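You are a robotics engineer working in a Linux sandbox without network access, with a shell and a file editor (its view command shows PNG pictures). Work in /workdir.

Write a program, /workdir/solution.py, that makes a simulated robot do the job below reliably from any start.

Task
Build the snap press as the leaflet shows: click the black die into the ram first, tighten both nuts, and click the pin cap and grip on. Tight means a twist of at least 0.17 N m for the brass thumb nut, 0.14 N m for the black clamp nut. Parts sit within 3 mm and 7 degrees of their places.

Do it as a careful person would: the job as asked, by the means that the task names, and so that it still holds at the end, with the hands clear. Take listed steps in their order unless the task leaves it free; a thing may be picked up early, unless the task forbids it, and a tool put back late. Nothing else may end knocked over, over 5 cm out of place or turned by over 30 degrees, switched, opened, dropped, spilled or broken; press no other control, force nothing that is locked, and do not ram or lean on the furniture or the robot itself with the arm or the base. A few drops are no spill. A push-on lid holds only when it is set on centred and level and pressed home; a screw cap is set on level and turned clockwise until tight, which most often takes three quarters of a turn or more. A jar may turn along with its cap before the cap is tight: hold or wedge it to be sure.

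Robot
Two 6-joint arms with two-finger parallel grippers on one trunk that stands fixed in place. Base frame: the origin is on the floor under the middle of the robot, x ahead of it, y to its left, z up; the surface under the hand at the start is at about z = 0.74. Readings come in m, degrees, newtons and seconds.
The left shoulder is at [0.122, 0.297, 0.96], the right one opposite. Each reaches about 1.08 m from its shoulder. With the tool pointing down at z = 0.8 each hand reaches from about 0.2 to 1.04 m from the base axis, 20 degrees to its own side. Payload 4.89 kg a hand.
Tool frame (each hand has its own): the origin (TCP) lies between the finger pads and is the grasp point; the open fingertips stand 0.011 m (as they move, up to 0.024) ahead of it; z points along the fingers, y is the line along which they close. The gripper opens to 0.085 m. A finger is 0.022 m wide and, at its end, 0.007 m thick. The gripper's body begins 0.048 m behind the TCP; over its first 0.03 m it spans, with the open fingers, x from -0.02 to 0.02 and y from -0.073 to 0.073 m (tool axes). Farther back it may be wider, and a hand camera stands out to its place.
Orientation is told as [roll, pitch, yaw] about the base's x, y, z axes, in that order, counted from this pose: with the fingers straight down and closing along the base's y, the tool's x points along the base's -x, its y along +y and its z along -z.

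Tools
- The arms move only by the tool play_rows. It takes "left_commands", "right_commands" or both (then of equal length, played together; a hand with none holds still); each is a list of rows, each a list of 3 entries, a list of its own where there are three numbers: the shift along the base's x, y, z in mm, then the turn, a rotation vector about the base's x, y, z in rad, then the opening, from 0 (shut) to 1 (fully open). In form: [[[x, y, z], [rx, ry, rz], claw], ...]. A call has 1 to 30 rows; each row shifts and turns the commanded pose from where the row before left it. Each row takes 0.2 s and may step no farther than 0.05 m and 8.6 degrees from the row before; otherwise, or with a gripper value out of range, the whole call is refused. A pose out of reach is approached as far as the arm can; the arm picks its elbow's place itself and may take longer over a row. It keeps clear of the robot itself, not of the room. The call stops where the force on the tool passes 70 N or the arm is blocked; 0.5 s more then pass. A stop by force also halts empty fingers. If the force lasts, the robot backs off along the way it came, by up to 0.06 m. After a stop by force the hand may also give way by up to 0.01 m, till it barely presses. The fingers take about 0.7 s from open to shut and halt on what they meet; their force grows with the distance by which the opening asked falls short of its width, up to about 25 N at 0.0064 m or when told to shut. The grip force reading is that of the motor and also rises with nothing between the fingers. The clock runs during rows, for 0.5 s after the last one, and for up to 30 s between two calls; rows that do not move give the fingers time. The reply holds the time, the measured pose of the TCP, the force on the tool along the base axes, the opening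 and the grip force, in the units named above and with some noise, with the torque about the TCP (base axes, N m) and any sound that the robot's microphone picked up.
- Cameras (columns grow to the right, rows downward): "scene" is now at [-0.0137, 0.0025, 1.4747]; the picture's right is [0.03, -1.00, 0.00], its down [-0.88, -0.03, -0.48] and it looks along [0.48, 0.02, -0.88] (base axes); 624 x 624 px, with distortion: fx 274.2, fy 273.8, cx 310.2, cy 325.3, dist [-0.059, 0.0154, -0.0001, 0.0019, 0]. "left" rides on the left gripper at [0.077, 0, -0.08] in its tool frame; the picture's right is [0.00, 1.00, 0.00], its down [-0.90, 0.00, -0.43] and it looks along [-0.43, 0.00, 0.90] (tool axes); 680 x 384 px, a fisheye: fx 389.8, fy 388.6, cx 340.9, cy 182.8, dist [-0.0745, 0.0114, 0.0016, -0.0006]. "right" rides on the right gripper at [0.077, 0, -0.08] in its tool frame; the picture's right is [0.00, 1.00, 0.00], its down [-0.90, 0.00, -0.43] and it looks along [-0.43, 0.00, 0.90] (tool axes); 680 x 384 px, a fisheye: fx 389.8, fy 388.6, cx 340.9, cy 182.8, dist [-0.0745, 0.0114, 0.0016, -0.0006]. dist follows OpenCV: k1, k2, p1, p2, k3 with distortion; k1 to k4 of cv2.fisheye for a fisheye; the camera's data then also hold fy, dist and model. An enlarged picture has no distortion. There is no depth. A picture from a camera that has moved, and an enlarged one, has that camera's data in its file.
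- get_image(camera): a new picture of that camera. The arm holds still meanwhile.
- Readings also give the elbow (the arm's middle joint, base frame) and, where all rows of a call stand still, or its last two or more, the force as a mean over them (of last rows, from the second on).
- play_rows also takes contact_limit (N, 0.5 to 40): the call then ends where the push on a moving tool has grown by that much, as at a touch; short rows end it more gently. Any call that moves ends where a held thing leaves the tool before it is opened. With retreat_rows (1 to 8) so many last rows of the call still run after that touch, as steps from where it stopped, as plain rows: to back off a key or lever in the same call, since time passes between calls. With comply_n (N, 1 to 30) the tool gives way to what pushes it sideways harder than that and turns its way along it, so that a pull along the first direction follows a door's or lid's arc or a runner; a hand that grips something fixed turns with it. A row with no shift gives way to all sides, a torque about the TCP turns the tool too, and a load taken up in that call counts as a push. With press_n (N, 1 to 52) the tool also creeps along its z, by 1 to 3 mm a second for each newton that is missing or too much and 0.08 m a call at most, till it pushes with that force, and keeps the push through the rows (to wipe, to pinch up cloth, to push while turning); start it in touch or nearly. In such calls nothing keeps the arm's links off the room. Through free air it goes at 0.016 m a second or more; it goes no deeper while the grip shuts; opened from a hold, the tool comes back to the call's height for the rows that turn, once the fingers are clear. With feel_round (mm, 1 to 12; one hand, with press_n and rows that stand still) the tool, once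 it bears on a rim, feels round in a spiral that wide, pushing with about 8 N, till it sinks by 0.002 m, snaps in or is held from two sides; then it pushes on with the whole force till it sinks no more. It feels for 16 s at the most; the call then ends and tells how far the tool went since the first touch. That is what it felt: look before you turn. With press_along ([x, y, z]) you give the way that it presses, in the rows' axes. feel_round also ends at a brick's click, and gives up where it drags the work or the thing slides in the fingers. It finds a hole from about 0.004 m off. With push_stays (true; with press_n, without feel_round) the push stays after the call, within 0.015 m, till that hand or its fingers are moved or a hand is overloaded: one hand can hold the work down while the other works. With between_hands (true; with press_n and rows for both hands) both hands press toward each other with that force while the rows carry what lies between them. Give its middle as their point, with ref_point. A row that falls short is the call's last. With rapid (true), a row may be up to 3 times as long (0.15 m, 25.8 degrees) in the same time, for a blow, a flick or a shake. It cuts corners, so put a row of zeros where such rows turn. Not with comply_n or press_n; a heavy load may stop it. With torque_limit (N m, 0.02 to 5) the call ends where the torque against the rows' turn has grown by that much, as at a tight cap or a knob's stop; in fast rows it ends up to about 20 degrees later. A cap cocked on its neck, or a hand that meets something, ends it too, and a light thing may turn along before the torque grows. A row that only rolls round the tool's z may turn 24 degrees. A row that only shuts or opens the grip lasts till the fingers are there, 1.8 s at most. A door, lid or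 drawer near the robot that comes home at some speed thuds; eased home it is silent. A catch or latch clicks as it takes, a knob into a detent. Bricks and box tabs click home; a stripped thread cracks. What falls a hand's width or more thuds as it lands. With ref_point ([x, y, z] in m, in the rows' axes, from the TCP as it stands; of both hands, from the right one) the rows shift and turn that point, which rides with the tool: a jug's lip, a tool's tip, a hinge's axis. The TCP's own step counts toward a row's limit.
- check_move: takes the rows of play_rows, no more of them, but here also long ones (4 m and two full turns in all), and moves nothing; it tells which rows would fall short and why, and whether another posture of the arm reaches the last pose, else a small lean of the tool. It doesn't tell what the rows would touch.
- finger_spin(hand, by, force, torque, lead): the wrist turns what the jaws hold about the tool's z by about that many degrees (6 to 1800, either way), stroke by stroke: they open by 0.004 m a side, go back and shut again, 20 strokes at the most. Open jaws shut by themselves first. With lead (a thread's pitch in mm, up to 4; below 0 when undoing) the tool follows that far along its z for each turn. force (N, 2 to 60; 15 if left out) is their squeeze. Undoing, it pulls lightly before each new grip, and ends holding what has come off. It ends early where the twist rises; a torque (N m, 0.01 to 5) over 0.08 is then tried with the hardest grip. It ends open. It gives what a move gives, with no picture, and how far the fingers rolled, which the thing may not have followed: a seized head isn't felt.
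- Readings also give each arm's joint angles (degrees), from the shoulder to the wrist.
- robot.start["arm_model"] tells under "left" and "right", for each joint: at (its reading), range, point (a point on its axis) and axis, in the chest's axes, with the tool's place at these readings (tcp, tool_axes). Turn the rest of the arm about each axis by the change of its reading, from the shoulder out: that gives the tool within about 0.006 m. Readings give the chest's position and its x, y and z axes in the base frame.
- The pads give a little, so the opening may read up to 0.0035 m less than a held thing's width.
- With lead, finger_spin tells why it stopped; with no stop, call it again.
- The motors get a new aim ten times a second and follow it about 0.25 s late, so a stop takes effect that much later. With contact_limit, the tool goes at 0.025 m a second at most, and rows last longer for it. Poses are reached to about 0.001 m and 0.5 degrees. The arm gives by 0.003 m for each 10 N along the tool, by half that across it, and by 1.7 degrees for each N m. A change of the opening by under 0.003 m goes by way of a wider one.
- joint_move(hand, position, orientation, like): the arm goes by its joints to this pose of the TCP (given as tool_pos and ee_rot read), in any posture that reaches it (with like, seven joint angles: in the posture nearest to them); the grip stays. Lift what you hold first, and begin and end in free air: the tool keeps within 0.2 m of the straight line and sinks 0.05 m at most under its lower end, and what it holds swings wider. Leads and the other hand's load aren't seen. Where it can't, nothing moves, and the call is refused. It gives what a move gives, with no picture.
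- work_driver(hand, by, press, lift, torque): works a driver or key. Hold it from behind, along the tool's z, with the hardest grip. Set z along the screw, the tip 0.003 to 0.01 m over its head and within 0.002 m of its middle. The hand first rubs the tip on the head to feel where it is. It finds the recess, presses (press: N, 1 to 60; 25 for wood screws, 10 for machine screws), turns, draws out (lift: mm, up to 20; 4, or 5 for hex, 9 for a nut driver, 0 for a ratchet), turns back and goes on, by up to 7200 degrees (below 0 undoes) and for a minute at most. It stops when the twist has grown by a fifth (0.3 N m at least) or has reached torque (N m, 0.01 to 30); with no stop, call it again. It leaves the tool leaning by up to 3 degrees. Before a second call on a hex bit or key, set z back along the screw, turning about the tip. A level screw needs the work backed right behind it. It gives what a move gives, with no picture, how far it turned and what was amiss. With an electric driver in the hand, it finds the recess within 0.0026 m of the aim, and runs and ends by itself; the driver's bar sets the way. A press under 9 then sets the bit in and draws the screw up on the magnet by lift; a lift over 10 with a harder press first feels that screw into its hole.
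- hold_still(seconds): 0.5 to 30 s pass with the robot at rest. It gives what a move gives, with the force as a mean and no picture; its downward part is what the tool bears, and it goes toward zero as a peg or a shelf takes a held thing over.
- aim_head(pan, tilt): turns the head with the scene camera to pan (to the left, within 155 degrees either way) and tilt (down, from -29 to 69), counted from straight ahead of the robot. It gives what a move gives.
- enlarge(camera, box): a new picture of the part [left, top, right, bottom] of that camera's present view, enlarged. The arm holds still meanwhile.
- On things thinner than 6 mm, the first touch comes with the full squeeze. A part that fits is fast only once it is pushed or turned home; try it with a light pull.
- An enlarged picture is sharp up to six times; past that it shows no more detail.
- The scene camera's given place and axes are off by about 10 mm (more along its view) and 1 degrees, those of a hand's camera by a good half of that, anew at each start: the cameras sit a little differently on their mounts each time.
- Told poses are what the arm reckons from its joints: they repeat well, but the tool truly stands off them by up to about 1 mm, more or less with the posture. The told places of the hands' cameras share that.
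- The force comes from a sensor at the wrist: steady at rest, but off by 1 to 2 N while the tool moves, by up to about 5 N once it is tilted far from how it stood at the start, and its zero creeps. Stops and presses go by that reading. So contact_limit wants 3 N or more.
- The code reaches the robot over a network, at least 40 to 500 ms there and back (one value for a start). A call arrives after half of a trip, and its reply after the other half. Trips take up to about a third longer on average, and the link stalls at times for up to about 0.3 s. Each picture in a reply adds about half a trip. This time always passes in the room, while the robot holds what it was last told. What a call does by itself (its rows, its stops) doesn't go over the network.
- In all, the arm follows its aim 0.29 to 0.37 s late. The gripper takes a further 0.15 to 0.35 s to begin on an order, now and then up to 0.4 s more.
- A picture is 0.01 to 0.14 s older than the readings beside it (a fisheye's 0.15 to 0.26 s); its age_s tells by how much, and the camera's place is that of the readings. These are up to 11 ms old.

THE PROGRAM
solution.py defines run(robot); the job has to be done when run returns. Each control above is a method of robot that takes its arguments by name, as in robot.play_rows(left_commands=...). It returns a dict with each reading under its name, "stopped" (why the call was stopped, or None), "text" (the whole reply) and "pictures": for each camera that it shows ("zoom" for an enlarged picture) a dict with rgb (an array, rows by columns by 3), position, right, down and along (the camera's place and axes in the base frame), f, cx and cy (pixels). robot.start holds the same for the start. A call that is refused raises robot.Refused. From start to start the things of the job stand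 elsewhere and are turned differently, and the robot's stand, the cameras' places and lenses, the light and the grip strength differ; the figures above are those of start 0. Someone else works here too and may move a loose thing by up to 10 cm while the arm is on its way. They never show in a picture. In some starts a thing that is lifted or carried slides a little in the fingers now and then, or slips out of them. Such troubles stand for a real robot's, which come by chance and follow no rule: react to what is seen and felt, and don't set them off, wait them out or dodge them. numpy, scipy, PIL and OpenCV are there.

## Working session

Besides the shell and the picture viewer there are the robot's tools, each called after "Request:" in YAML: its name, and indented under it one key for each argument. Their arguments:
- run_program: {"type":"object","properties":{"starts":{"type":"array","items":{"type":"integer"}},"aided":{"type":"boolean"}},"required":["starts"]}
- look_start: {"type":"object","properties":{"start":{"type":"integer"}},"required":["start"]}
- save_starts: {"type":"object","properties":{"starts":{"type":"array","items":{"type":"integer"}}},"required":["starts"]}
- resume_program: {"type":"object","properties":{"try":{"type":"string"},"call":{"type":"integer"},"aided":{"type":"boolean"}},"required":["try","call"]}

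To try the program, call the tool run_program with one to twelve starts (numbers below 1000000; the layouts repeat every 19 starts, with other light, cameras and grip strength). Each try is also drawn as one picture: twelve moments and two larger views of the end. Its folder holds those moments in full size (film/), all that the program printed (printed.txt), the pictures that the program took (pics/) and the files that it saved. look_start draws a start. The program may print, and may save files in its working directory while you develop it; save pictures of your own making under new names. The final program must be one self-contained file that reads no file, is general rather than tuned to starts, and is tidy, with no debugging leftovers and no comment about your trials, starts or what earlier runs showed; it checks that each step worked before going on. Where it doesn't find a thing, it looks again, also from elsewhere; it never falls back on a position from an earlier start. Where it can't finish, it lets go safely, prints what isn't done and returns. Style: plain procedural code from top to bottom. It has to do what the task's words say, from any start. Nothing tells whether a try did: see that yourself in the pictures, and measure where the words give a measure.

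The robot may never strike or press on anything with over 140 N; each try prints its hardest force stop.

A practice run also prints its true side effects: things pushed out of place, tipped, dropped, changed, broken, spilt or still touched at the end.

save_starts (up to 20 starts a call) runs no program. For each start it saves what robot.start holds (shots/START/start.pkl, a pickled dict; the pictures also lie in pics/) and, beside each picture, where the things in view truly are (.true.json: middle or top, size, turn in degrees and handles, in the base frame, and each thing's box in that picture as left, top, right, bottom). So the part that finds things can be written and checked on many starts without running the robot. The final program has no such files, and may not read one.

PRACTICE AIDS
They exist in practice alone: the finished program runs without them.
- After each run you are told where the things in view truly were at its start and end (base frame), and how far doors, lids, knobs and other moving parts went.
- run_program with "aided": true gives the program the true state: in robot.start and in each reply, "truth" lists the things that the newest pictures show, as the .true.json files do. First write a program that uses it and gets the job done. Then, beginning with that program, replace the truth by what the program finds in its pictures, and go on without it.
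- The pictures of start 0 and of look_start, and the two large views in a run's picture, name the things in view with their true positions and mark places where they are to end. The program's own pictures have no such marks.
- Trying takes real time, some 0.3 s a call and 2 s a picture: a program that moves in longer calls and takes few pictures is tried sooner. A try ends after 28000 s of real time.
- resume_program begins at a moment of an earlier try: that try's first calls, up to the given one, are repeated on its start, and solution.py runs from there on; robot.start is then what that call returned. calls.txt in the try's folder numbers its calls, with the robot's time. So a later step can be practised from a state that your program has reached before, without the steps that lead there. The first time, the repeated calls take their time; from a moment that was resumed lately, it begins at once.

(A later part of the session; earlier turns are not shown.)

Request:
run_program:
  starts: [213,217,218,219,221,222,223,224,226,209]

```text
start 213: the program crashed; ended at 186 s after 101 calls; force stops 0; side effects: none; picture: runs/051_start213/film.png
truly, at the start (base frame, m): brass die middle [0.538, 0.204, 0.761], turned -179.0 degrees; edge guide middle [0.725, 0.266, 0.759], turned 113.0 degrees; press head middle [0.496, 0.405, 0.793], turned 73.0 degrees; return spring middle [0.719, 0.087, 0.751], turned -89.0 degrees; ram middle [0.65, 0.068, 0.785], turned 24.0 degrees; press lever middle [0.657, -0.232, 0.771], turned 0.0 degrees; pivot pin middle [0.557, -0.253, 0.767], turned -103.0 degrees; brass thumb nut middle [0.601, 0.079, 0.757], turned -10.0 degrees; black clamp nut middle [0.499, -0.421, 0.757], turned -89.0 degrees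; black die middle [0.398, -0.054, 0.747], turned -90.0 degrees; lever grip middle [0.512, -0.151, 0.779], turned 60.0 degrees; pin cap middle [0.463, -0.033, 0.757], turned 110.0 degrees; press frame middle [0.587, -0.05, 0.809], turned -90.0 degrees; snap press kit board middle [0.557, -0.05, 0.755], turned -90.0 degrees; snap press leaflet middle [0.841, -0.071, 0.873], turned -91.0 degrees
truly, at the end (base frame, m): brass die middle [0.532, 0.095, 0.761], turned 160.0 degrees; edge guide middle [0.725, 0.266, 0.759], turned 113.0 degrees; press head middle [0.496, 0.405, 0.793], turned 73.0 degrees; return spring middle [0.719, 0.087, 0.751], turned -89.0 degrees; ram middle [0.65, 0.068, 0.785], turned 24.0 degrees; press lever middle [0.657, -0.232, 0.771], turned 0.0 degrees; pivot pin middle [0.557, -0.253, 0.767], turned -103.0 degrees; brass thumb nut middle [0.601, 0.079, 0.757], turned -10.0 degrees; black clamp nut middle [0.499, -0.421, 0.757], turned -89.0 degrees; black die middle [0.65, 0.068, 0.825], turned -171.0 degrees; lever grip middle [0.512, -0.151, 0.779], turned 60.0 degrees; pin cap middle [0.463, -0.033, 0.757], turned 110.0 degrees
LOST brass die 26.5
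Traceback (most recent call last):
  File "solution.py", line 2177, in run
    if not perform(step):
           ~~~~~~~^^^^^^
  File "solution.py", line 2323, in perform
    ok=_perform(step); n=[w for w,s in STEPS if s is step][0]; k=[s for w,s in STEPS].index(step)
  File "solution.py", line 2167, in perform
    if attempt(step):
       ~~~~~~~^^^^^^
  File "solution.py", line 2349, in attempt
    def attempt(action): return LOG['calls']<1500 and _attempt(action)
                                                      ~~~~~~~~^^^^^^^^
  File "solution.py", line 2319, in attempt
    try: action(); return True
         ~~~~~~^^
  File "solution.py", line 2138, in <lambda>
    ("put the brass die in the anvil", lambda: put_on("brass die")),
                                               ~~~~~~^^^^^^^^^^^^^
  File "solution.py", line 2021, in put_on
    hand = install(name, lambda *place: slide_in(*place, push))
  File "solution.py", line 1836, in install
    if not carry(hand, look):
           ~~~~~^^^^^^^^^^^^
  File "solution.py", line 1609, in carry
    seek([name])
    ~~~~^^^^^^^^
  File "solution.py", line 2328, in seek
    _seek(names); note('sought',{n:(local(S['at'][n]).round().tolist(),round(angle(S['at'][n][:3,2],Z)),round(S['scores'][n],2).item()) for n in names})
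                                                                                                              ~^^^^^^^^^^
KeyError: 'scores'

start 217: the program crashed; ended at 948 s after 419 calls; force stops 0; side effects: none; picture: runs/051_start217/film.png
truly, at the start (base frame, m): brass die middle [0.456, 0.175, 0.761], turned 73.0 degrees; edge guide middle [0.621, 0.203, 0.763], turned 82.0 degrees; press head middle [0.389, 0.063, 0.796], turned 5.0 degrees; return spring middle [0.455, 0.113, 0.763], turned 91.0 degrees; ram middle [0.374, -0.039, 0.785], turned 45.0 degrees; press lever middle [0.607, -0.332, 0.771], turned 0.0 degrees; pivot pin middle [0.507, -0.353, 0.767], turned -103.0 degrees; brass thumb nut middle [0.439, -0.557, 0.757], turned 120.0 degrees; black clamp nut middle [0.522, -0.465, 0.757], turned 99.0 degrees; black die middle [0.378, -0.112, 0.761], turned -122.0 degrees; lever grip middle [0.429, -0.301, 0.779], turned -120.0 degrees; pin cap middle [0.329, -0.135, 0.748], turned 113.0 degrees
truly, at the end (base frame, m): brass die middle [0.488, -0.15, 0.779], turned 41.0 degrees; edge guide middle [0.528, -0.15, 0.779], turned -90.0 degrees; press head middle [0.538, -0.15, 0.871], turned -90.0 degrees; return spring middle [0.487, -0.15, 0.871], turned 36.0 degrees; ram middle [0.546, -0.511, 0.76], turned 42.0 degrees; press lever middle [0.607, -0.332, 0.771], turned 0.0 degrees; pivot pin middle [0.507, -0.353, 0.767], turned -103.0 degrees; brass thumb nut middle [0.531, -0.192, 0.778], turned 102.0 degrees; black clamp nut middle [0.588, -0.15, 0.868], turned -167.0 degrees; black die middle [0.526, -0.477, 0.757], turned -139.0 degrees; lever grip middle [0.429, -0.301, 0.779], turned -120.0 degrees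; pin cap middle [0.329, -0.135, 0.748], turned 113.0 degrees
The thumb nut takes a twist of 0.36 N m.
The clamp nut takes a twist of 0.30 N m.
LOST ram with die 29.9
Traceback (most recent call last):
  File "solution.py", line 2177, in run
    if not perform(step):
           ~~~~~~~^^^^^^
  File "solution.py", line 2323, in perform
    ok=_perform(step); n=[w for w,s in STEPS if s is step][0]; k=[s for w,s in STEPS].index(step)
  File "solution.py", line 2167, in perform
    if attempt(step):
       ~~~~~~~^^^^^^
  File "solution.py", line 2349, in attempt
    def attempt(action): return LOG['calls']<1500 and _attempt(action)
                                                      ~~~~~~~~^^^^^^^^
  File "solution.py", line 2319, in attempt
    try: action(); return True
         ~~~~~~^^
  File "solution.py", line 2033, in put_ram_in
    hand = install("ram with die", lambda *place: slide_in(*place, 5))
  File "solution.py", line 1836, in install
    if not carry(hand, look):
           ~~~~~^^^^^^^^^^^^
  File "solution.py", line 1609, in carry
    seek([name])
    ~~~~^^^^^^^^
  File "solution.py", line 2328, in seek
    _seek(names); note('sought',{n:(local(S['at'][n]).round().tolist(),round(angle(S['at'][n][:3,2],Z)),round(S['scores'][n],2).item()) for n in names})
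                                                                                                              ~^^^^^^^^^^
KeyError: 'scores'

start 218: the program crashed; ended at 115 s after 61 calls; force stops 0; side effects: none; picture: runs/051_start218/film.png
truly, at the start (base frame, m): brass die middle [0.505, 0.179, 0.761], turned -56.0 degrees; edge guide middle [0.294, 0.429, 0.76], turned -162.0 degrees; press head middle [0.577, 0.476, 0.796], turned 121.0 degrees; return spring middle [0.276, 0.203, 0.754], turned -176.0 degrees; ram middle [0.277, 0.349, 0.776], turned 153.0 degrees; press lever middle [0.557, -0.132, 0.771], turned 0.0 degrees; pivot pin middle [0.457, -0.153, 0.767], turned -103.0 degrees; brass thumb nut middle [0.582, -0.312, 0.757], turned -176.0 degrees; black clamp nut middle [0.74, -0.224, 0.749], turned -147.0 degrees; black die middle [0.519, 0.327, 0.761], turned 153.0 degrees; lever grip middle [0.469, -0.435, 0.77], turned 92.0 degrees; pin cap middle [0.283, -0.088, 0.748], turned -112.0 degrees; press frame middle [0.487, 0.05, 0.809], turned -90.0 degrees; snap press leaflet middle [0.755, 0.098, 0.873], turned -83.0 degrees; snap press kit board middle [0.457, 0.05, 0.755], turned -90.0 degrees
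truly, at the end (base frame, m): brass die middle [0.505, 0.179, 0.761], turned -56.0 degrees; edge guide middle [0.294, 0.429, 0.76], turned -162.0 degrees; press head middle [0.577, 0.476, 0.796], turned 121.0 degrees; return spring middle [0.276, 0.203, 0.754], turned -176.0 degrees; ram middle [0.277, 0.349, 0.776], turned 153.0 degrees; press lever middle [0.557, -0.132, 0.771], turned 0.0 degrees; pivot pin middle [0.457, -0.153, 0.767], turned -103.0 degrees; brass thumb nut middle [0.582, -0.312, 0.757], turned -176.0 degrees; black clamp nut middle [0.74, -0.224, 0.749], turned -147.0 degrees; black die middle [0.519, 0.327, 0.761], turned 153.0 degrees; lever grip middle [0.469, -0.435, 0.77], turned 92.0 degrees; pin cap middle [0.283, -0.088, 0.748], turned -112.0 degrees
Traceback (most recent call last):
  File "solution.py", line 2177, in run
    if not perform(step):
           ~~~~~~~^^^^^^
  File "solution.py", line 2323, in perform
    ok=_perform(step); n=[w for w,s in STEPS if s is step][0]; k=[s for w,s in STEPS].index(step)
  File "solution.py", line 2167, in perform
    if attempt(step):
       ~~~~~~~^^^^^^
  File "solution.py", line 2349, in attempt
    def attempt(action): return LOG['calls']<1500 and _attempt(action)
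                                                      ~~~~~~~~^^^^^^^^
  File "solution.py", line 2319, in attempt
    try: action(); return True
         ~~~~~~^^
  File "solution.py", line 1254, in survey
    attempt(lambda: seek(missing))
    ~~~~~~~^^^^^^^^^^^^^^^^^^^^^^^
  File "solution.py", line 2349, in attempt
    def attempt(action): return LOG['calls']<1500 and _attempt(action)
                                                      ~~~~~~~~^^^^^^^^
  File "solution.py", line 2319, in attempt
    try: action(); return True
         ~~~~~~^^
  File "solution.py", line 1254, in <lambda>
    attempt(lambda: seek(missing))
                    ~~~~^^^^^^^^^
  File "solution.py", line 2328, in seek
    _seek(names); note('sought',{n:(local(S['at'][n]).round().tolist(),round(angle(S['at'][n][:3,2],Z)),round(S['scores'][n],2).item()) for n in names})
                                                                                                              ~^^^^^^^^^^
KeyError: 'scores'

start 219: the program ran to its end; ended at 1322 s after 648 calls; force stops 0; side effects: none; picture: runs/051_start219/film.png
truly, at the start (base frame, m): brass die middle [0.393, -0.081, 0.761], turned 148.0 degrees; edge guide middle [0.448, 0.4, 0.76], turned 22.0 degrees; press head middle [0.387, 0.223, 0.796], turned -105.0 degrees; return spring middle [0.69, 0.24, 0.754], turned -132.0 degrees; ram middle [0.594, 0.427, 0.751], turned 178.0 degrees; press lever middle [0.607, -0.232, 0.771], turned 0.0 degrees; pivot pin middle [0.507, -0.253, 0.767], turned -103.0 degrees; brass thumb nut middle [0.331, -0.185, 0.749], turned -38.0 degrees; black clamp nut middle [0.665, -0.523, 0.749], turned 138.0 degrees; black die middle [0.311, 0.325, 0.748], turned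 125.0 degrees; lever grip middle [0.445, -0.46, 0.779], turned -158.0 degrees; pin cap middle [0.536, -0.201, 0.757], turned -164.0 degrees; press frame middle [0.537, -0.05, 0.809], turned -90.0 degrees; snap press kit board middle [0.507, -0.05, 0.755], turned -90.0 degrees; snap press leaflet middle [0.82, -0.019, 0.873], turned -91.0 degrees
truly, at the end (base frame, m): brass die middle [0.489, -0.05, 0.779], turned 148.0 degrees; edge guide middle [0.53, -0.049, 0.779], turned -90.0 degrees; press head middle [0.539, -0.05, 0.87], turned -90.0 degrees; return spring middle [0.488, -0.05, 0.871], turned -147.0 degrees; ram middle [0.488, -0.05, 0.859], turned 128.0 degrees; press lever middle [0.453, -0.051, 0.902], turned -89.0 degrees; pivot pin middle [0.525, -0.053, 0.905], turned -173.0 degrees; brass thumb nut middle [0.531, -0.092, 0.778], turned -57.0 degrees; black clamp nut middle [0.589, -0.05, 0.868], turned -139.0 degrees; black die middle [0.489, -0.05, 0.82], turned 29.0 degrees; lever grip middle [0.371, -0.052, 0.898], turned -87.0 degrees; pin cap middle [0.525, -0.027, 0.905], turned -180.0 degrees
The thumb nut takes a twist of 0.36 N m.
The clamp nut takes a twist of 0.38 N m.
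The snap press is built.

start 221: the program crashed; ended at 642 s after 290 calls; force stops 0; side effects: none; picture: runs/051_start221/film.png
truly, at the start (base frame, m): brass die middle [0.528, 0.069, 0.761], turned -43.0 degrees; edge guide middle [0.336, -0.008, 0.76], turned 119.0 degrees; press head middle [0.555, 0.211, 0.796], turned 124.0 degrees; return spring middle [0.509, 0.376, 0.763], turned 155.0 degrees; ram middle [0.616, 0.373, 0.785], turned 135.0 degrees; press lever middle [0.607, -0.232, 0.771], turned 0.0 degrees; pivot pin middle [0.507, -0.253, 0.767], turned -103.0 degrees; brass thumb nut middle [0.634, -0.359, 0.757], turned -168.0 degrees; black clamp nut middle [0.45, -0.289, 0.757], turned -152.0 degrees; black die middle [0.587, 0.309, 0.761], turned 136.0 degrees; lever grip middle [0.488, -0.414, 0.779], turned 157.0 degrees; pin cap middle [0.429, -0.428, 0.757], turned -21.0 degrees; snap press leaflet middle [0.782, -0.081, 0.873], turned -91.0 degrees; press frame middle [0.537, -0.05, 0.809], turned -90.0 degrees; snap press kit board middle [0.507, -0.05, 0.755], turned -90.0 degrees
truly, at the end (base frame, m): brass die middle [0.487, -0.05, 0.779], turned -44.0 degrees; edge guide middle [0.528, -0.05, 0.779], turned -89.0 degrees; press head middle [0.556, 0.186, 0.796], turned 138.0 degrees; return spring middle [0.509, 0.376, 0.763], turned 155.0 degrees; ram middle [0.616, 0.373, 0.785], turned 135.0 degrees; press lever middle [0.607, -0.232, 0.771], turned 0.0 degrees; pivot pin middle [0.507, -0.253, 0.767], turned -103.0 degrees; brass thumb nut middle [0.53, -0.092, 0.778], turned -170.0 degrees; black clamp nut middle [0.45, -0.289, 0.757], turned -152.0 degrees; black die middle [0.616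, 0.373, 0.825], turned 25.0 degrees; lever grip middle [0.488, -0.414, 0.779], turned 157.0 degrees; pin cap middle [0.429, -0.428, 0.757], turned -21.0 degrees
The thumb nut takes a twist of 0.36 N m.
LOST head 31.7
Traceback (most recent call last):
  File "solution.py", line 2177, in run
    if not perform(step):
           ~~~~~~~^^^^^^
  File "solution.py", line 2323, in perform
    ok=_perform(step); n=[w for w,s in STEPS if s is step][0]; k=[s for w,s in STEPS].index(step)
  File "solution.py", line 2167, in perform
    if attempt(step):
       ~~~~~~~^^^^^^
  File "solution.py", line 2349, in attempt
    def attempt(action): return LOG['calls']<1500 and _attempt(action)
                                                      ~~~~~~~~^^^^^^^^
  File "solution.py", line 2319, in attempt
    try: action(); return True
         ~~~~~~^^
  File "solution.py", line 2027, in put_head_on
    put_on("head", 12)
    ~~~~~~^^^^^^^^^^^^
  File "solution.py", line 2021, in put_on
    hand = install(name, lambda *place: slide_in(*place, push))
  File "solution.py", line 1836, in install
    if not carry(hand, look):
           ~~~~~^^^^^^^^^^^^
  File "solution.py", line 1609, in carry
    seek([name])
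    ~~~~^^^^^^^^
  File "solution.py", line 2328, in seek
    _seek(names); note('sought',{n:(local(S['at'][n]).round().tolist(),round(angle(S['at'][n][:3,2],Z)),round(S['scores'][n],2).item()) for n in names})
                                                                                                              ~^^^^^^^^^^
KeyError: 'scores'

start 222: the program ran to its end; ended at 1340 s after 621 calls; force stops 0; side effects: none; picture: runs/051_start222/film.png
truly, at the start (base frame, m): brass die middle [0.332, 0.18, 0.761], turned -112.0 degrees; edge guide middle [0.435, 0.056, 0.763], turned -7.0 degrees; press head middle [0.62, 0.271, 0.793], turned -27.0 degrees; return spring middle [0.422, 0.158, 0.763], turned 58.0 degrees; ram middle [0.469, 0.186, 0.785], turned 75.0 degrees; press lever middle [0.557, -0.232, 0.771], turned 0.0 degrees; pivot pin middle [0.457, -0.253, 0.767], turned -103.0 degrees; brass thumb nut middle [0.427, -0.465, 0.757], turned 56.0 degrees; black clamp nut middle [0.291, -0.041, 0.749], turned -67.0 degrees; black die middle [0.484, 0.39, 0.752], turned -3.0 degrees; lever grip middle [0.59, -0.452, 0.779], turned -88.0 degrees; pin cap middle [0.406, -0.162, 0.757], turned 174.0 degrees; snap press leaflet middle [0.756, -0.07, 0.873], turned -83.0 degrees; press frame middle [0.487, -0.05, 0.809], turned -90.0 degrees; snap press kit board middle [0.457, -0.05, 0.755], turned -90.0 degrees
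truly, at the end (base frame, m): brass die middle [0.439, -0.049, 0.779], turned -147.0 degrees; edge guide middle [0.479, -0.05, 0.779], turned -90.0 degrees; press head middle [0.489, -0.049, 0.87], turned -90.0 degrees; return spring middle [0.439, -0.049, 0.871], turned 44.0 degrees; ram middle [0.438, -0.049, 0.859], turned 83.0 degrees; press lever middle [0.403, -0.05, 0.902], turned -90.0 degrees; pivot pin middle [0.475, -0.052, 0.905], turned -170.0 degrees; brass thumb nut middle [0.481, -0.091, 0.778], turned 64.0 degrees; black clamp nut middle [0.538, -0.05, 0.868], turned -12.0 degrees; black die middle [0.439, -0.049, 0.82], turned -95.0 degrees; lever grip middle [0.32, -0.05, 0.898], turned -92.0 degrees; pin cap middle [0.475, -0.027, 0.905], turned 2.0 degrees
The thumb nut takes a twist of 0.39 N m.
The clamp nut takes a twist of 0.30 N m.
The snap press is built.

start 223: the program crashed; ended at 958 s after 390 calls; force stops 0; side effects: none; picture: runs/051_start223/film.png
truly, at the start (base frame, m): brass die middle [0.335, 0.0, 0.761], turned 18.0 degrees; edge guide middle [0.343, 0.204, 0.763], turned -117.0 degrees; press head middle [0.547, 0.157, 0.796], turned 46.0 degrees; return spring middle [0.268, 0.082, 0.754], turned 141.0 degrees; ram middle [0.469, 0.256, 0.785], turned 146.0 degrees; press lever middle [0.557, -0.332, 0.771], turned 0.0 degrees; pivot pin middle [0.457, -0.353, 0.767], turned -101.0 degrees; brass thumb nut middle [0.268, -0.2, 0.749], turned -11.0 degrees; black clamp nut middle [0.563, -0.567, 0.757], turned 4.0 degrees; black die middle [0.332, 0.091, 0.761], turned -100.0 degrees; lever grip middle [0.402, -0.566, 0.779], turned 172.0 degrees; pin cap middle [0.366, -0.16, 0.757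], turned 39.0 degrees; press frame middle [0.487, -0.15, 0.809], turned -90.0 degrees; snap press leaflet middle [0.76, -0.166, 0.873], turned -89.0 degrees; snap press kit board middle [0.457, -0.15, 0.755], turned -90.0 degrees
truly, at the end (base frame, m): brass die middle [0.438, -0.15, 0.779], turned 16.0 degrees; edge guide middle [0.479, -0.149, 0.779], turned -91.0 degrees; press head middle [0.489, -0.149, 0.871], turned -90.0 degrees; return spring middle [0.285, 0.062, 0.754], turned 126.0 degrees; ram middle [0.47, 0.255, 0.785], turned 146.0 degrees; press lever middle [0.558, -0.332, 0.771], turned 0.0 degrees; pivot pin middle [0.458, -0.353, 0.767], turned -103.0 degrees; brass thumb nut middle [0.481, -0.191, 0.778], turned -31.0 degrees; black clamp nut middle [0.538, -0.149, 0.868], turned 62.0 degrees; black die middle [0.47, 0.255, 0.825], turned 119.0 degrees; lever grip middle [0.403, -0.566, 0.779], turned 172.0 degrees; pin cap middle [0.367, -0.16, 0.757], turned 39.0 degrees
The thumb nut takes a twist of 0.40 N m.
The clamp nut takes a twist of 0.30 N m.
LOST spring 27.2
Traceback (most recent call last):
  File "solution.py", line 2177, in run
    if not perform(step):
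           ~~~~~~~^^^^^^
  File "solution.py", line 2323, in perform
    ok=_perform(step); n=[w for w,s in STEPS if s is step][0]; k=[s for w,s in STEPS].index(step)
  File "solution.py", line 2167, in perform
    if attempt(step):
       ~~~~~~~^^^^^^
  File "solution.py", line 2349, in attempt
    def attempt(action): return LOG['calls']<1500 and _attempt(action)
                                                      ~~~~~~~~^^^^^^^^
  File "solution.py", line 2319, in attempt
    try: action(); return True
         ~~~~~~^^
  File "solution.py", line 2145, in <lambda>
    ("stand the spring on the head", lambda: put_on("spring", 4)),
                                             ~~~~~~^^^^^^^^^^^^^
  File "solution.py", line 2021, in put_on
    hand = install(name, lambda *place: slide_in(*place, push))
  File "solution.py", line 1836, in install
    if not carry(hand, look):
           ~~~~~^^^^^^^^^^^^
  File "solution.py", line 1609, in carry
    seek([name])
    ~~~~^^^^^^^^
  File "solution.py", line 2328, in seek
    _seek(names); note('sought',{n:(local(S['at'][n]).round().tolist(),round(angle(S['at'][n][:3,2],Z)),round(S['scores'][n],2).item()) for n in names})
                                                                                                              ~^^^^^^^^^^
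KeyError: 'scores'

start 224: the program crashed; ended at 194 s after 94 calls; force stops 0; side effects: none; picture: runs/051_start224/film.png
truly, at the start (base frame, m): brass die middle [0.402, -0.012, 0.752], turned -148.0 degrees; edge guide middle [0.539, 0.324, 0.763], turned -61.0 degrees; press head middle [0.573, 0.11, 0.796], turned 103.0 degrees; return spring middle [0.627, 0.371, 0.754], turned -84.0 degrees; ram middle [0.744, 0.293, 0.751], turned -180.0 degrees; press lever middle [0.657, -0.282, 0.771], turned 0.0 degrees; pivot pin middle [0.557, -0.303, 0.767], turned -103.0 degrees; brass thumb nut middle [0.685, -0.462, 0.757], turned -179.0 degrees; black clamp nut middle [0.374, -0.105, 0.749], turned -151.0 degrees; black die middle [0.478, 0.007, 0.761], turned -114.0 degrees; lever grip middle [0.431, -0.438, 0.779], turned -71.0 degrees; pin cap middle [0.518, -0.35, 0.757], turned 174.0 degrees; press frame middle [0.587, -0.1, 0.809], turned -90.0 degrees; snap press kit board middle [0.557, -0.1, 0.755], turned -90.0 degrees; snap press leaflet middle [0.845, -0.077, 0.873], turned -93.0 degrees
truly, at the end (base frame, m): brass die middle [0.402, -0.012, 0.752], turned -148.0 degrees; edge guide middle [0.539, 0.324, 0.763], turned -61.0 degrees; press head middle [0.573, 0.11, 0.796], turned 103.0 degrees; return spring middle [0.627, 0.371, 0.754], turned -84.0 degrees; ram middle [0.633, 0.238, 0.785], turned -123.0 degrees; press lever middle [0.657, -0.282, 0.771], turned 0.0 degrees; pivot pin middle [0.557, -0.303, 0.767], turned -103.0 degrees; brass thumb nut middle [0.685, -0.462, 0.757], turned -179.0 degrees; black clamp nut middle [0.374, -0.105, 0.749], turned -151.0 degrees; black die middle [0.604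, 0.195, 0.761], turned -60.0 degrees; lever grip middle [0.431, -0.438, 0.779], turned -71.0 degrees; pin cap middle [0.518, -0.35, 0.757], turned 174.0 degrees
LOST black die 19.2
Traceback (most recent call last):
  File "solution.py", line 2177, in run
    if not perform(step):
           ~~~~~~~^^^^^^
  File "solution.py", line 2323, in perform
    ok=_perform(step); n=[w for w,s in STEPS if s is step][0]; k=[s for w,s in STEPS].index(step)
  File "solution.py", line 2167, in perform
    if attempt(step):
       ~~~~~~~^^^^^^
  File "solution.py", line 2349, in attempt
    def attempt(action): return LOG['calls']<1500 and _attempt(action)
                                                      ~~~~~~~~^^^^^^^^
  File "solution.py", line 2319, in attempt
    try: action(); return True
         ~~~~~~^^
  File "solution.py", line 2012, in click_die
    hand = install("black die", click_in)
  File "solution.py", line 1836, in install
    if not carry(hand, look):
           ~~~~~^^^^^^^^^^^^
  File "solution.py", line 1609, in carry
    seek([name])
    ~~~~^^^^^^^^
  File "solution.py", line 2328, in seek
    _seek(names); note('sought',{n:(local(S['at'][n]).round().tolist(),round(angle(S['at'][n][:3,2],Z)),round(S['scores'][n],2).item()) for n in names})
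                                                                                                              ~^^^^^^^^^^
KeyError: 'scores'

start 226: the program ran to its end; ended at 1324 s after 612 calls; force stops 0; side effects: none; picture: runs/051_start226/film.png
truly, at the start (base frame, m): brass die middle [0.537, 0.266, 0.761], turned 31.0 degrees; edge guide middle [0.305, 0.1, 0.761], turned 74.0 degrees; press head middle [0.555, 0.332, 0.796], turned -95.0 degrees; return spring middle [0.534, 0.073, 0.763], turned 23.0 degrees; ram middle [0.417, 0.189, 0.785], turned 165.0 degrees; press lever middle [0.557, -0.232, 0.771], turned 0.0 degrees; pivot pin middle [0.457, -0.253, 0.767], turned -101.0 degrees; brass thumb nut middle [0.336, -0.02, 0.757], turned 62.0 degrees; black clamp nut middle [0.374, -0.336, 0.757], turned -177.0 degrees; black die middle [0.566, 0.16, 0.761], turned -145.0 degrees; lever grip middle [0.44, -0.443, 0.779], turned -61.0 degrees; pin cap middle [0.396, -0.393, 0.757], turned -134.0 degrees; press frame middle [0.487, -0.05, 0.809], turned -90.0 degrees; snap press kit board middle [0.457, -0.05, 0.755], turned -90.0 degrees; snap press leaflet middle [0.753, -0.063, 0.873], turned -90.0 degrees
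truly, at the end (base frame, m): brass die middle [0.437, -0.05, 0.779], turned -71.0 degrees; edge guide middle [0.478, -0.05, 0.779], turned -90.0 degrees; press head middle [0.488, -0.05, 0.87], turned -90.0 degrees; return spring middle [0.436, -0.051, 0.871], turned 14.0 degrees; ram middle [0.437, -0.05, 0.859], turned 29.0 degrees; press lever middle [0.402, -0.05, 0.902], turned -90.0 degrees; pivot pin middle [0.474, -0.053, 0.905], turned -8.0 degrees; brass thumb nut middle [0.481, -0.093, 0.778], turned 50.0 degrees; black clamp nut middle [0.538, -0.051, 0.868], turned -163.0 degrees; black die middle [0.438, -0.05, 0.82], turned -29.0 degrees; lever grip middle [0.319, -0.049, 0.898], turned -95.0 degrees; pin cap middle [0.474, -0.028, 0.905], turned 180.0 degrees
The thumb nut takes a twist of 0.37 N m.
The clamp nut takes a twist of 0.31 N m.
The snap press is built.

start 209: the program crashed; ended at 544 s after 237 calls; force stops 0; side effects: none; picture: runs/051_start209/film.png
truly, at the start (base frame, m): brass die middle [0.364, 0.365, 0.761], turned -71.0 degrees; edge guide middle [0.243, 0.252, 0.76], turned 70.0 degrees; press head middle [0.45, 0.092, 0.796], turned -89.0 degrees; return spring middle [0.412, 0.3, 0.763], turned -34.0 degrees; ram middle [0.375, 0.215, 0.785], turned -57.0 degrees; press lever middle [0.507, -0.232, 0.771], turned 0.0 degrees; pivot pin middle [0.407, -0.253, 0.767], turned -102.0 degrees; brass thumb nut middle [0.222, -0.019, 0.749], turned -101.0 degrees; black clamp nut middle [0.274, -0.227, 0.757], turned 47.0 degrees; black die middle [0.447, 0.361, 0.761], turned -169.0 degrees; lever grip middle [0.428, -0.386, 0.779], turned 120.0 degrees; pin cap middle [0.288, -0.036, 0.757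], turned 54.0 degrees; snap press leaflet middle [0.707, -0.088, 0.873], turned -102.0 degrees; press frame middle [0.437, -0.05, 0.809], turned -90.0 degrees; snap press kit board middle [0.407, -0.05, 0.755], turned -90.0 degrees
truly, at the end (base frame, m): brass die middle [0.387, -0.05, 0.779], turned -117.0 degrees; edge guide middle [0.427, -0.051, 0.779], turned -90.0 degrees; press head middle [0.444, 0.092, 0.796], turned -89.0 degrees; return spring middle [0.412, 0.3, 0.763], turned -34.0 degrees; ram middle [0.377, 0.215, 0.785], turned -55.0 degrees; press lever middle [0.507, -0.232, 0.771], turned 0.0 degrees; pivot pin middle [0.407, -0.253, 0.767], turned -103.0 degrees; brass thumb nut middle [0.43, -0.092, 0.778], turned -139.0 degrees; black clamp nut middle [0.274, -0.227, 0.757], turned 47.0 degrees; black die middle [0.377, 0.215, 0.825], turned -156.0 degrees; lever grip middle [0.428, -0.386, 0.779], turned 120.0 degrees; pin cap middle [0.288, -0.036, 0.757], turned 54.0 degrees
The thumb nut takes a twist of 0.40 N m.
LOST head 31.7
Traceback (most recent call last):
  File "solution.py", line 2177, in run
    if not perform(step):
           ~~~~~~~^^^^^^
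  File "solution.py", line 2323, in perform
    ok=_perform(step); n=[w for w,s in STEPS if s is step][0]; k=[s for w,s in STEPS].index(step)
  File "solution.py", line 2167, in perform
    if attempt(step):
       ~~~~~~~^^^^^^
  File "solution.py", line 2349, in attempt
    def attempt(action): return LOG['calls']<1500 and _attempt(action)
                                                      ~~~~~~~~^^^^^^^^
  File "solution.py", line 2319, in attempt
    try: action(); return True
         ~~~~~~^^
  File "solution.py", line 2027, in put_head_on
    put_on("head", 12)
    ~~~~~~^^^^^^^^^^^^
  File "solution.py", line 2021, in put_on
    hand = install(name, lambda *place: slide_in(*place, push))
  File "solution.py", line 1836, in install
    if not carry(hand, look):
           ~~~~~^^^^^^^^^^^^
  File "solution.py", line 1609, in carry
    seek([name])
    ~~~~^^^^^^^^
  File "solution.py", line 2328, in seek
    _seek(names); note('sought',{n:(local(S['at'][n]).round().tolist(),round(angle(S['at'][n][:3,2],Z)),round(S['scores'][n],2).item()) for n in names})
                                                                                                              ~^^^^^^^^^^
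KeyError: 'scores'
```

```bash
cd /workdir && grep -n scores dev/*.py src/* ; cat dev/trace.py; cat build.sh; cat dev/record.py; cat dev/full.py; cat dev/brief.sh; wc -l src/*
```

```text
dev/full.py:13:    _seek(names); note('sought',{n:(local(S['at'][n]).round().tolist(),round(angle(S['at'][n][:3,2],Z)),round(S['scores'][n],2).item()) for n in names})
dev/u6.py:14:    f.update(search(pv,[n for n in LOOSE if n not in f],np.vstack([apply(U,PARTS[n]['shape']['tri']) for n,U in f.items()]))); f={n:(S['scores'][n],U) for n,U in f.items()}
src/50_survey.py:64:    scores = np.array([(sample(paper, project(view, apply(T, face))[None])[0] - 0.5) @ sign / len(sign) for T in guesses])
src/50_survey.py:65:    if scores.max() < 0.2:
src/50_survey.py:67:    moved = lambda x: nudged(guesses[scores.argmax()], [x[0], x[1], 0, 0, 0, x[2]] * np.ones(6))
src/55_find.py:131:        scores, poses = np.zeros((len(kin), len(spots))), {}
src/55_find.py:132:        for i, j in np.ndindex(scores.shape):
src/55_find.py:137:                scores[i, j], poses[i, j] = identify(view, kin[i], uv, window, screens)
src/55_find.py:138:        for i, j in sorted(zip(*linear_sum_assignment(scores * (scores > 0.68), maximize=True)), key=lambda ij: -scores[ij]):
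src/55_find.py:139:            if scores[i, j] > 0.68 and not any(overlap(kin[i], poses[i, j], *other) for other in found.items()):
# ---- tracing
LOG=dict(calls=0,views=0,marks=[],verbose=False)
_order,_close_view,_plan,_likeness,_look_in_hand,_look_at_loose=order,close_view,plan,likeness,look_in_hand,look_at_loose
def say(*a): print(*a,flush=True); open('log.txt','a').write(' '.join(str(x) for x in a)+'\n')
def note(*a): open('log.txt','a').write(f"  [{LOG['calls']} {S['reading']['clock']:.0f}s] "+' '.join(str(x) for x in a)+'\n')
def local(T): return apply(inv(S['press']),T[:3,3])
def order(name,**k):
    LOG['calls']+=1
    r=_order(name,**k)
    if name=='check_move' and 'fall short' in r['text']: note('check_move',r['text'][-230:].replace('\n',' '))
    if name not in('enlarge','get_image','check_move','aim_head') and (r['stopped'] or r.get('heard') or (set(k)-{'left_commands','right_commands','torque_limit','seconds'} and k.get('contact_limit')!=7)):
        h=LOG['hand']=k.get('hand') or ('left' if 'left_commands' in k else 'right' if 'right_commands' in k else LOG.get('hand','right'))
        note(name,h,{a:b for a,b in k.items() if 'commands' not in a and a!='hand'},'at',local(tool(h)),'F',force_on(h),'M',np.array(r[h+'_torque']),'op %.1f'%opening_of(h),
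             {a:str(b)[:50 if a=='stopped' else 200] for a,b in r.items() if b and not a.startswith(('left','right','chest','head','stopped ')) and a not in('text','pictures','truth','clock')})
    return r
def close_view(*a,**k):
    v=_close_view(*a,**k); LOG['views']+=1; v['id']=LOG['views']; keep(f"v{v['id']}",v); LOG['view']=v; return v
def mark(name,T,text=''):
    LOG['marks'].append((LOG['view']['id'],name,T,text)); pickle.dump(LOG['marks'],open('marks.pkl','wb'))
def plan(name,*a):
    t=time.time(); r=_plan(name,*a); note('plan',name,r and (r[0],round(angle(r[2][:3,2],-Z)),round(angle(r[3][:3,2],-Z)),'last' if r[4] else 'stop'),'%.1fs'%(time.time()-t)); return r
def look_in_hand(h):
    n,H=S['held'][h]; ok=_look_in_hand(h)
    if ok:
        v=LOG['view']; H2=S['held'][h][1]; l=_likeness(v,n,v['tool']@H2,finger_mesh(h,v['tool']))
        note('in hand',n,'v%d'%v['id'],'l %.2f'%l,'mid',middle(n,H2),'d',middle(n,H2)-middle(n,H),np.degrees(rotvec(H2[:3,:3]@H[:3,:3].T)),'op %.1f'%opening_of(h),'Fz %.1f'%force_on(h)[2],'tool',(inv(tool(h))@v['tool'])[:3,3]); mark(n,v['tool']@H2,'held %.2f'%l)
    else: say('LOST',n,opening_of(h))
    return ok
def look_at_loose(h,n):
    old=S['at'][n]; d=_look_at_loose(h,n); v=LOG['view']; T=S['at'][n]; l=_likeness(v,n,T,screens_for(v,n))
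    note('loose',n,'v%d'%v['id'],'l %.2f'%l,'moved %.1f'%d,middle(n,T)-middle(n,old),'at',local(T),'tilt %.1f'%angle(T[:3,2],Z)); mark(n,T,'loose %.2f'%l); return d
def checkpoint(name):
    order('hold_still',seconds=0.5); S['log']=(LOG['calls'],LOG['views']); dump(name); say('==',name,'call',LOG['calls'],'t %.0f'%S['reading']['clock'])
def restore(robot,path):
    S.clear(); S.update(pickle.load(open(path,'rb'))); S.update(robot=robot,reading=robot.start); LOG['calls'],LOG['views']=S['log']; S['stand']=surface(STAND,20); S.setdefault('idle',{}); S.setdefault('barred',[]); S.setdefault('taken',{}); S.setdefault('clicked',False); S.setdefault('looks',0)

_play=play
def play(hand,path,*a,**k):
    r=_play(hand,path,*a,**k)
    if LOG['verbose']: note('play',hand,'off',tool(hand)[:3,3]-path[-1][:3,3],np.degrees(rotvec(tool(hand)[:3,:3]@path[-1][:3,:3].T)),'F',force_on(hand),'op %.1f'%opening_of(hand))
    return r
_sight,_slide_in,_vantage=sight,slide_in,vantage
def vantage(h,n,hover):
    T=_vantage(h,n,hover); note('vantage',n,(T-hover)[:3,3],'tool z',hover[:3,2],'x',hover[:3,0]); return T
def sight(h,n):
    on=SEATS[n][0]; old=pose_of(on); T=_sight(h,n); v=LOG['view']; s=support(v,PARTS[on]['shape'],T,screens_for(v,on))
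    note('sight',on,'v%d'%v['id'],'s %.2f n %d'%(s.mean(),len(s)),'d seat',(seat_of(n,T)[0]-seat_of(n,old)[0])[:3,3],np.degrees(rotvec(T[:3,:3]@old[:3,:3].T))); mark(on,T,'sight %.2f'%s.mean()); return T
def slide_in(h,seat,*a,**k):
    r=_slide_in(h,seat,*a,**k); n,H=S['held'][h]; note('slid',n,r,'off',(tool(h)@H-seat)[:3,3],'origin',local(tool(h)@H),'load',force_on(h)-S['idle'][h]); return r
install.__defaults__=(slide_in,None,None)
_confirm,_pinch_round,_line_up_eye,_fit=confirm,pinch_round,line_up_eye,fit
def confirm(h,n):
    seat=seat_of(n)[0]; old=S['at'][n]; k=LOG['views']+1
    try: _confirm(h,n)
    finally:
        v=loadv('v%d'%k); T=S['at'].get(n,old); s=support(v,PARTS[n]['shape'],T,screens_for(v,n),0.5); LOG['view']=v
        note('confirm',n,'v%d'%k,'s %.2f n %d'%(s.mean(),len(s)),local(T),'off seat',middle(n,T)-middle(n,seat),'tilt %.1f'%angle(T[:3,2],seat[:3,2]),'yaw %.1f'%wrap(heading(T[:3,0])-heading(seat[:3,0]))); mark(n,T,'confirm')
_move_both=move_both
def move_both(by):
    _move_both(by); LOG.setdefault('pinch',[]).append('/'.join('%.0f,%.0f'%tuple((force_on(h)-S['idle'][h])@S['press'][:3,:2]*[-SIDE[h],SIDE[h]]) for h in HANDS))
def pinch_round(*a):
    LOG['pinch']=[]; r=_pinch_round(*a); note('pinch',a,'%.3f'%r,*LOG['pinch']); return r
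def fit(views,n,T,*a,**k):
    U=_fit(views,n,T,*a,**k)
    if LOG.get('fits'): note('  fit',n,'v%d'%views[0]['id'],local(U),'d',(U-T)[:3,3],np.degrees(rotvec(U[:3,:3]@T[:3,:3].T))); mark(n,U,'fit')
    return U
def line_up_eye():
    LOG['fits']=True
    try: _line_up_eye()
    finally: LOG['fits']=False
def shot(h,n,T=None):
    T=S['at'][n] if T is None else T; v=close_view(h,box_of(n,T,12)); sc=screens_for(v,n); U=fit([v],n,T,[1.5,1.5,1.5,2,2,2],(3,2,1.4,1,.7,.5),sc)
    note('shot',n,'v%d'%v['id'],'l %.2f'%_likeness(v,n,U,sc),local(U),'d',(U-T)[:3,3],np.degrees(rotvec(U[:3,:3]@T[:3,:3].T))); mark(n,U,'shot'); return U
def stereo(hand,names,at=(-20,0,120),dist=230,ways=((-80,50),(-30,45),(0,20))):
    views=[]
    for yaw,slant in ways:
        if travel(hand,viewpoint(hand,apply(S['press'],at),dist,SIDE[hand]*yaw,slant)):
            views.append(close_view(hand,np.vstack([box_of(n,S['at'][n],5) for n in names])))
            for n in names:
                v=views[-1]; T=fit([v],n,S['at'][n],[1.5,1.5,1.5,2,2,2],(3,2,1.4,1,.7,.5),screens_for(v,n)); note('  one',n,local(T),np.degrees(rotvec(T[:3,:3]@seat_of(n)[0][:3,:3].T))); mark(n,T,'stereo')
    for n in names:
        T0=S['at'][n]; c=pose(middle(n,T0)); moved=lambda x:nudged(c,x)@inv(c)@T0
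        T=moved(adjust(lambda x:[(v,PARTS[n]['shape'],moved(x),screens_for(v,n)) for v in views],[2,2,2,.03,.03,.03],(3,2,1.4,1,.7,.5)))
        note('stereo',n,local(T),np.degrees(rotvec(T[:3,:3]@seat_of(n)[0][:3,:3].T))); S['at'][n]=T
_push_home=push_home
def push_home(h,W,way,push):
    k=LOG['calls']; r=_push_home(h,W,way,push); note('push','short %.1f'%r,'calls',LOG['calls']-k,'aside',(tool(h)-W)[:3,3]+r*way,'load',force_on(h)-S['idle'][h]); return r
_get_to,_make_room,_lay_aside=get_to,make_room,lay_aside
def get_to(h,g):
    r=_get_to(h,g)
    if not r: note('NOWAY',h,local(g),g[:3,2]); S['goal']=(h,g); dump('noway%d'%LOG['calls'])
    return r
def make_room(n,h):
    note('ROOM',n,local(S['at'][n])); dump('room%d'%LOG['calls']); return _make_room(n,h)
def lay_aside(h):
    if S['held'][h]: note('ASIDE',S['held'][h][0])
    return _lay_aside(h)
#!/bin/bash
# build.sh [dev file]: with a dev file, adds the helpers and that file; without, builds the final program
cd /workdir
if [ -n "$1" ]; then cat src/*.py dev/devkit.py "$@" > solution.py; else cat src/*.py > solution.py; fi
python3 -m py_compile solution.py && wc -l solution.py
# ---- record every reply, for replay offline
class Recorder:
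    def __init__(self,robot):
        self.robot,self.start,self.Refused=robot,robot.start,robot.Refused; self.put('start',{},robot.start)
    def put(self,name,k,r):
        if isinstance(r,dict): r=dict(r,pictures={c:dict(p,rgb=cv2.imencode('.png',p['rgb'],[cv2.IMWRITE_PNG_COMPRESSION,1])[1]) for c,p in (r.get('pictures') or {}).items()})
        with open('replies.pkl','ab') as f: pickle.dump((name,k,r),f)
    def __getattr__(self,name):
        def call(**k):
            try: r=getattr(self.robot,name)(**k)
            except self.Refused as e: self.put(name,k,str(e)); raise
            self.put(name,k,r); return r
        return call
_begin,_attempt=begin,attempt
def begin(robot): _begin(robot if hasattr(robot,'replaying') else Recorder(robot))
def attempt(action): return LOG['calls']<1500 and _attempt(action)
_dump=dump
import traceback
_perform=perform
def attempt(action):
    try: action(); return True
    except (RuntimeError,S['robot'].Refused) as e:
        say('TROUBLE',LOG['calls'],str(e)[:150]); open('log.txt','a').write(traceback.format_exc()[-1500:]); dump('trouble%d'%LOG['calls']); return False
def perform(step):
    ok=_perform(step); n=[w for w,s in STEPS if s is step][0]; k=[s for w,s in STEPS].index(step)
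    order('hold_still',seconds=0.5); S['log']=(LOG['calls'],LOG['views']); dump('step%d'%k); note('==',k,n,ok); return ok
_seek=seek
def seek(names):
    note('SEEK',names)
    _seek(names); note('sought',{n:(local(S['at'][n]).round().tolist(),round(angle(S['at'][n][:3,2],Z)),round(S['scores'][n],2).item()) for n in names})
def carry_on(robot,path,first,last=99):
    restore(robot,path)
    for words,step in STEPS[first:last+1]:
        if not perform(step): say('NOT DONE',words); return
    attempt(free_hands); say('BUILT')
#!/bin/bash
# brief.sh RUNDIR...: only the lines that tell of something odd
for d in "$@"; do echo "=== $d"; python3 - "$d" <<'PY'
import re,sys
L=open(sys.argv[1]+'/log.txt').read().split('\n'); t0=0; times=[]
for l in L:
    odd=False
    m=re.search(r' l (-?[\d.]+) ',l)
    if ' loose ' in l: odd=float(m[1])<0.8 or float(re.search(r'moved ([\d.]+)',l)[1])>6
    elif ' in hand ' in l: odd=float(m[1])<0.7 or max(abs(float(x)) for x in re.search(r' d \[([^\]]*)\]',l)[1].split())>2.5
    elif ' slid ' in l: odd='False' in l
    elif ' confirm ' in l: odd=float(re.search(r' s ([\d.]+)',l)[1])<0.5 or max(abs(float(x)) for x in re.search(r'off seat \[([^\]]*)\]',l)[1].split())>1.6 or float(re.search(r'tilt ([\d.]+)',l)[1])>3
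    elif ' sight ' in l: odd=float(re.search(r' s ([\d.]+)',l)[1])<0.5
    elif ' pinch ' in l: l=l[:l.index(')')+7]+' n=%d'%l.count('/'); odd=True
    elif ' == ' in l: odd='False' in l; t=int(re.search(r' (\d+)s\]',l)[1]); times.append(t-t0); t0=t
    elif ' push ' in l: odd=float(re.search(r'short (-?[\d.]+)',l)[1])>1.8 and not 6<float(re.search(r'short (-?[\d.]+)',l)[1])<9
    elif re.search('NOWAY|ROOM|ASIDE|TROUBLE|LOST|SEEK|sought|pop|thud|feel_round|check_move (?!,)',l) and not l.startswith(('    ','  File')): odd=True
    if odd: print(re.sub(r' +',' ',l)[:190])
print('times',times)
PY
done
    25 src/00_head.py
    68 src/10_math.py
    73 src/20_mesh.py
   137 src/25_parts.py
   234 src/30_vision.py
   364 src/40_arm.py
    99 src/50_survey.py
   254 src/55_find.py
   170 src/60_plan.py
   276 src/70_handle.py
   413 src/80_build.py
    68 src/90_run.py
  2181 total
```

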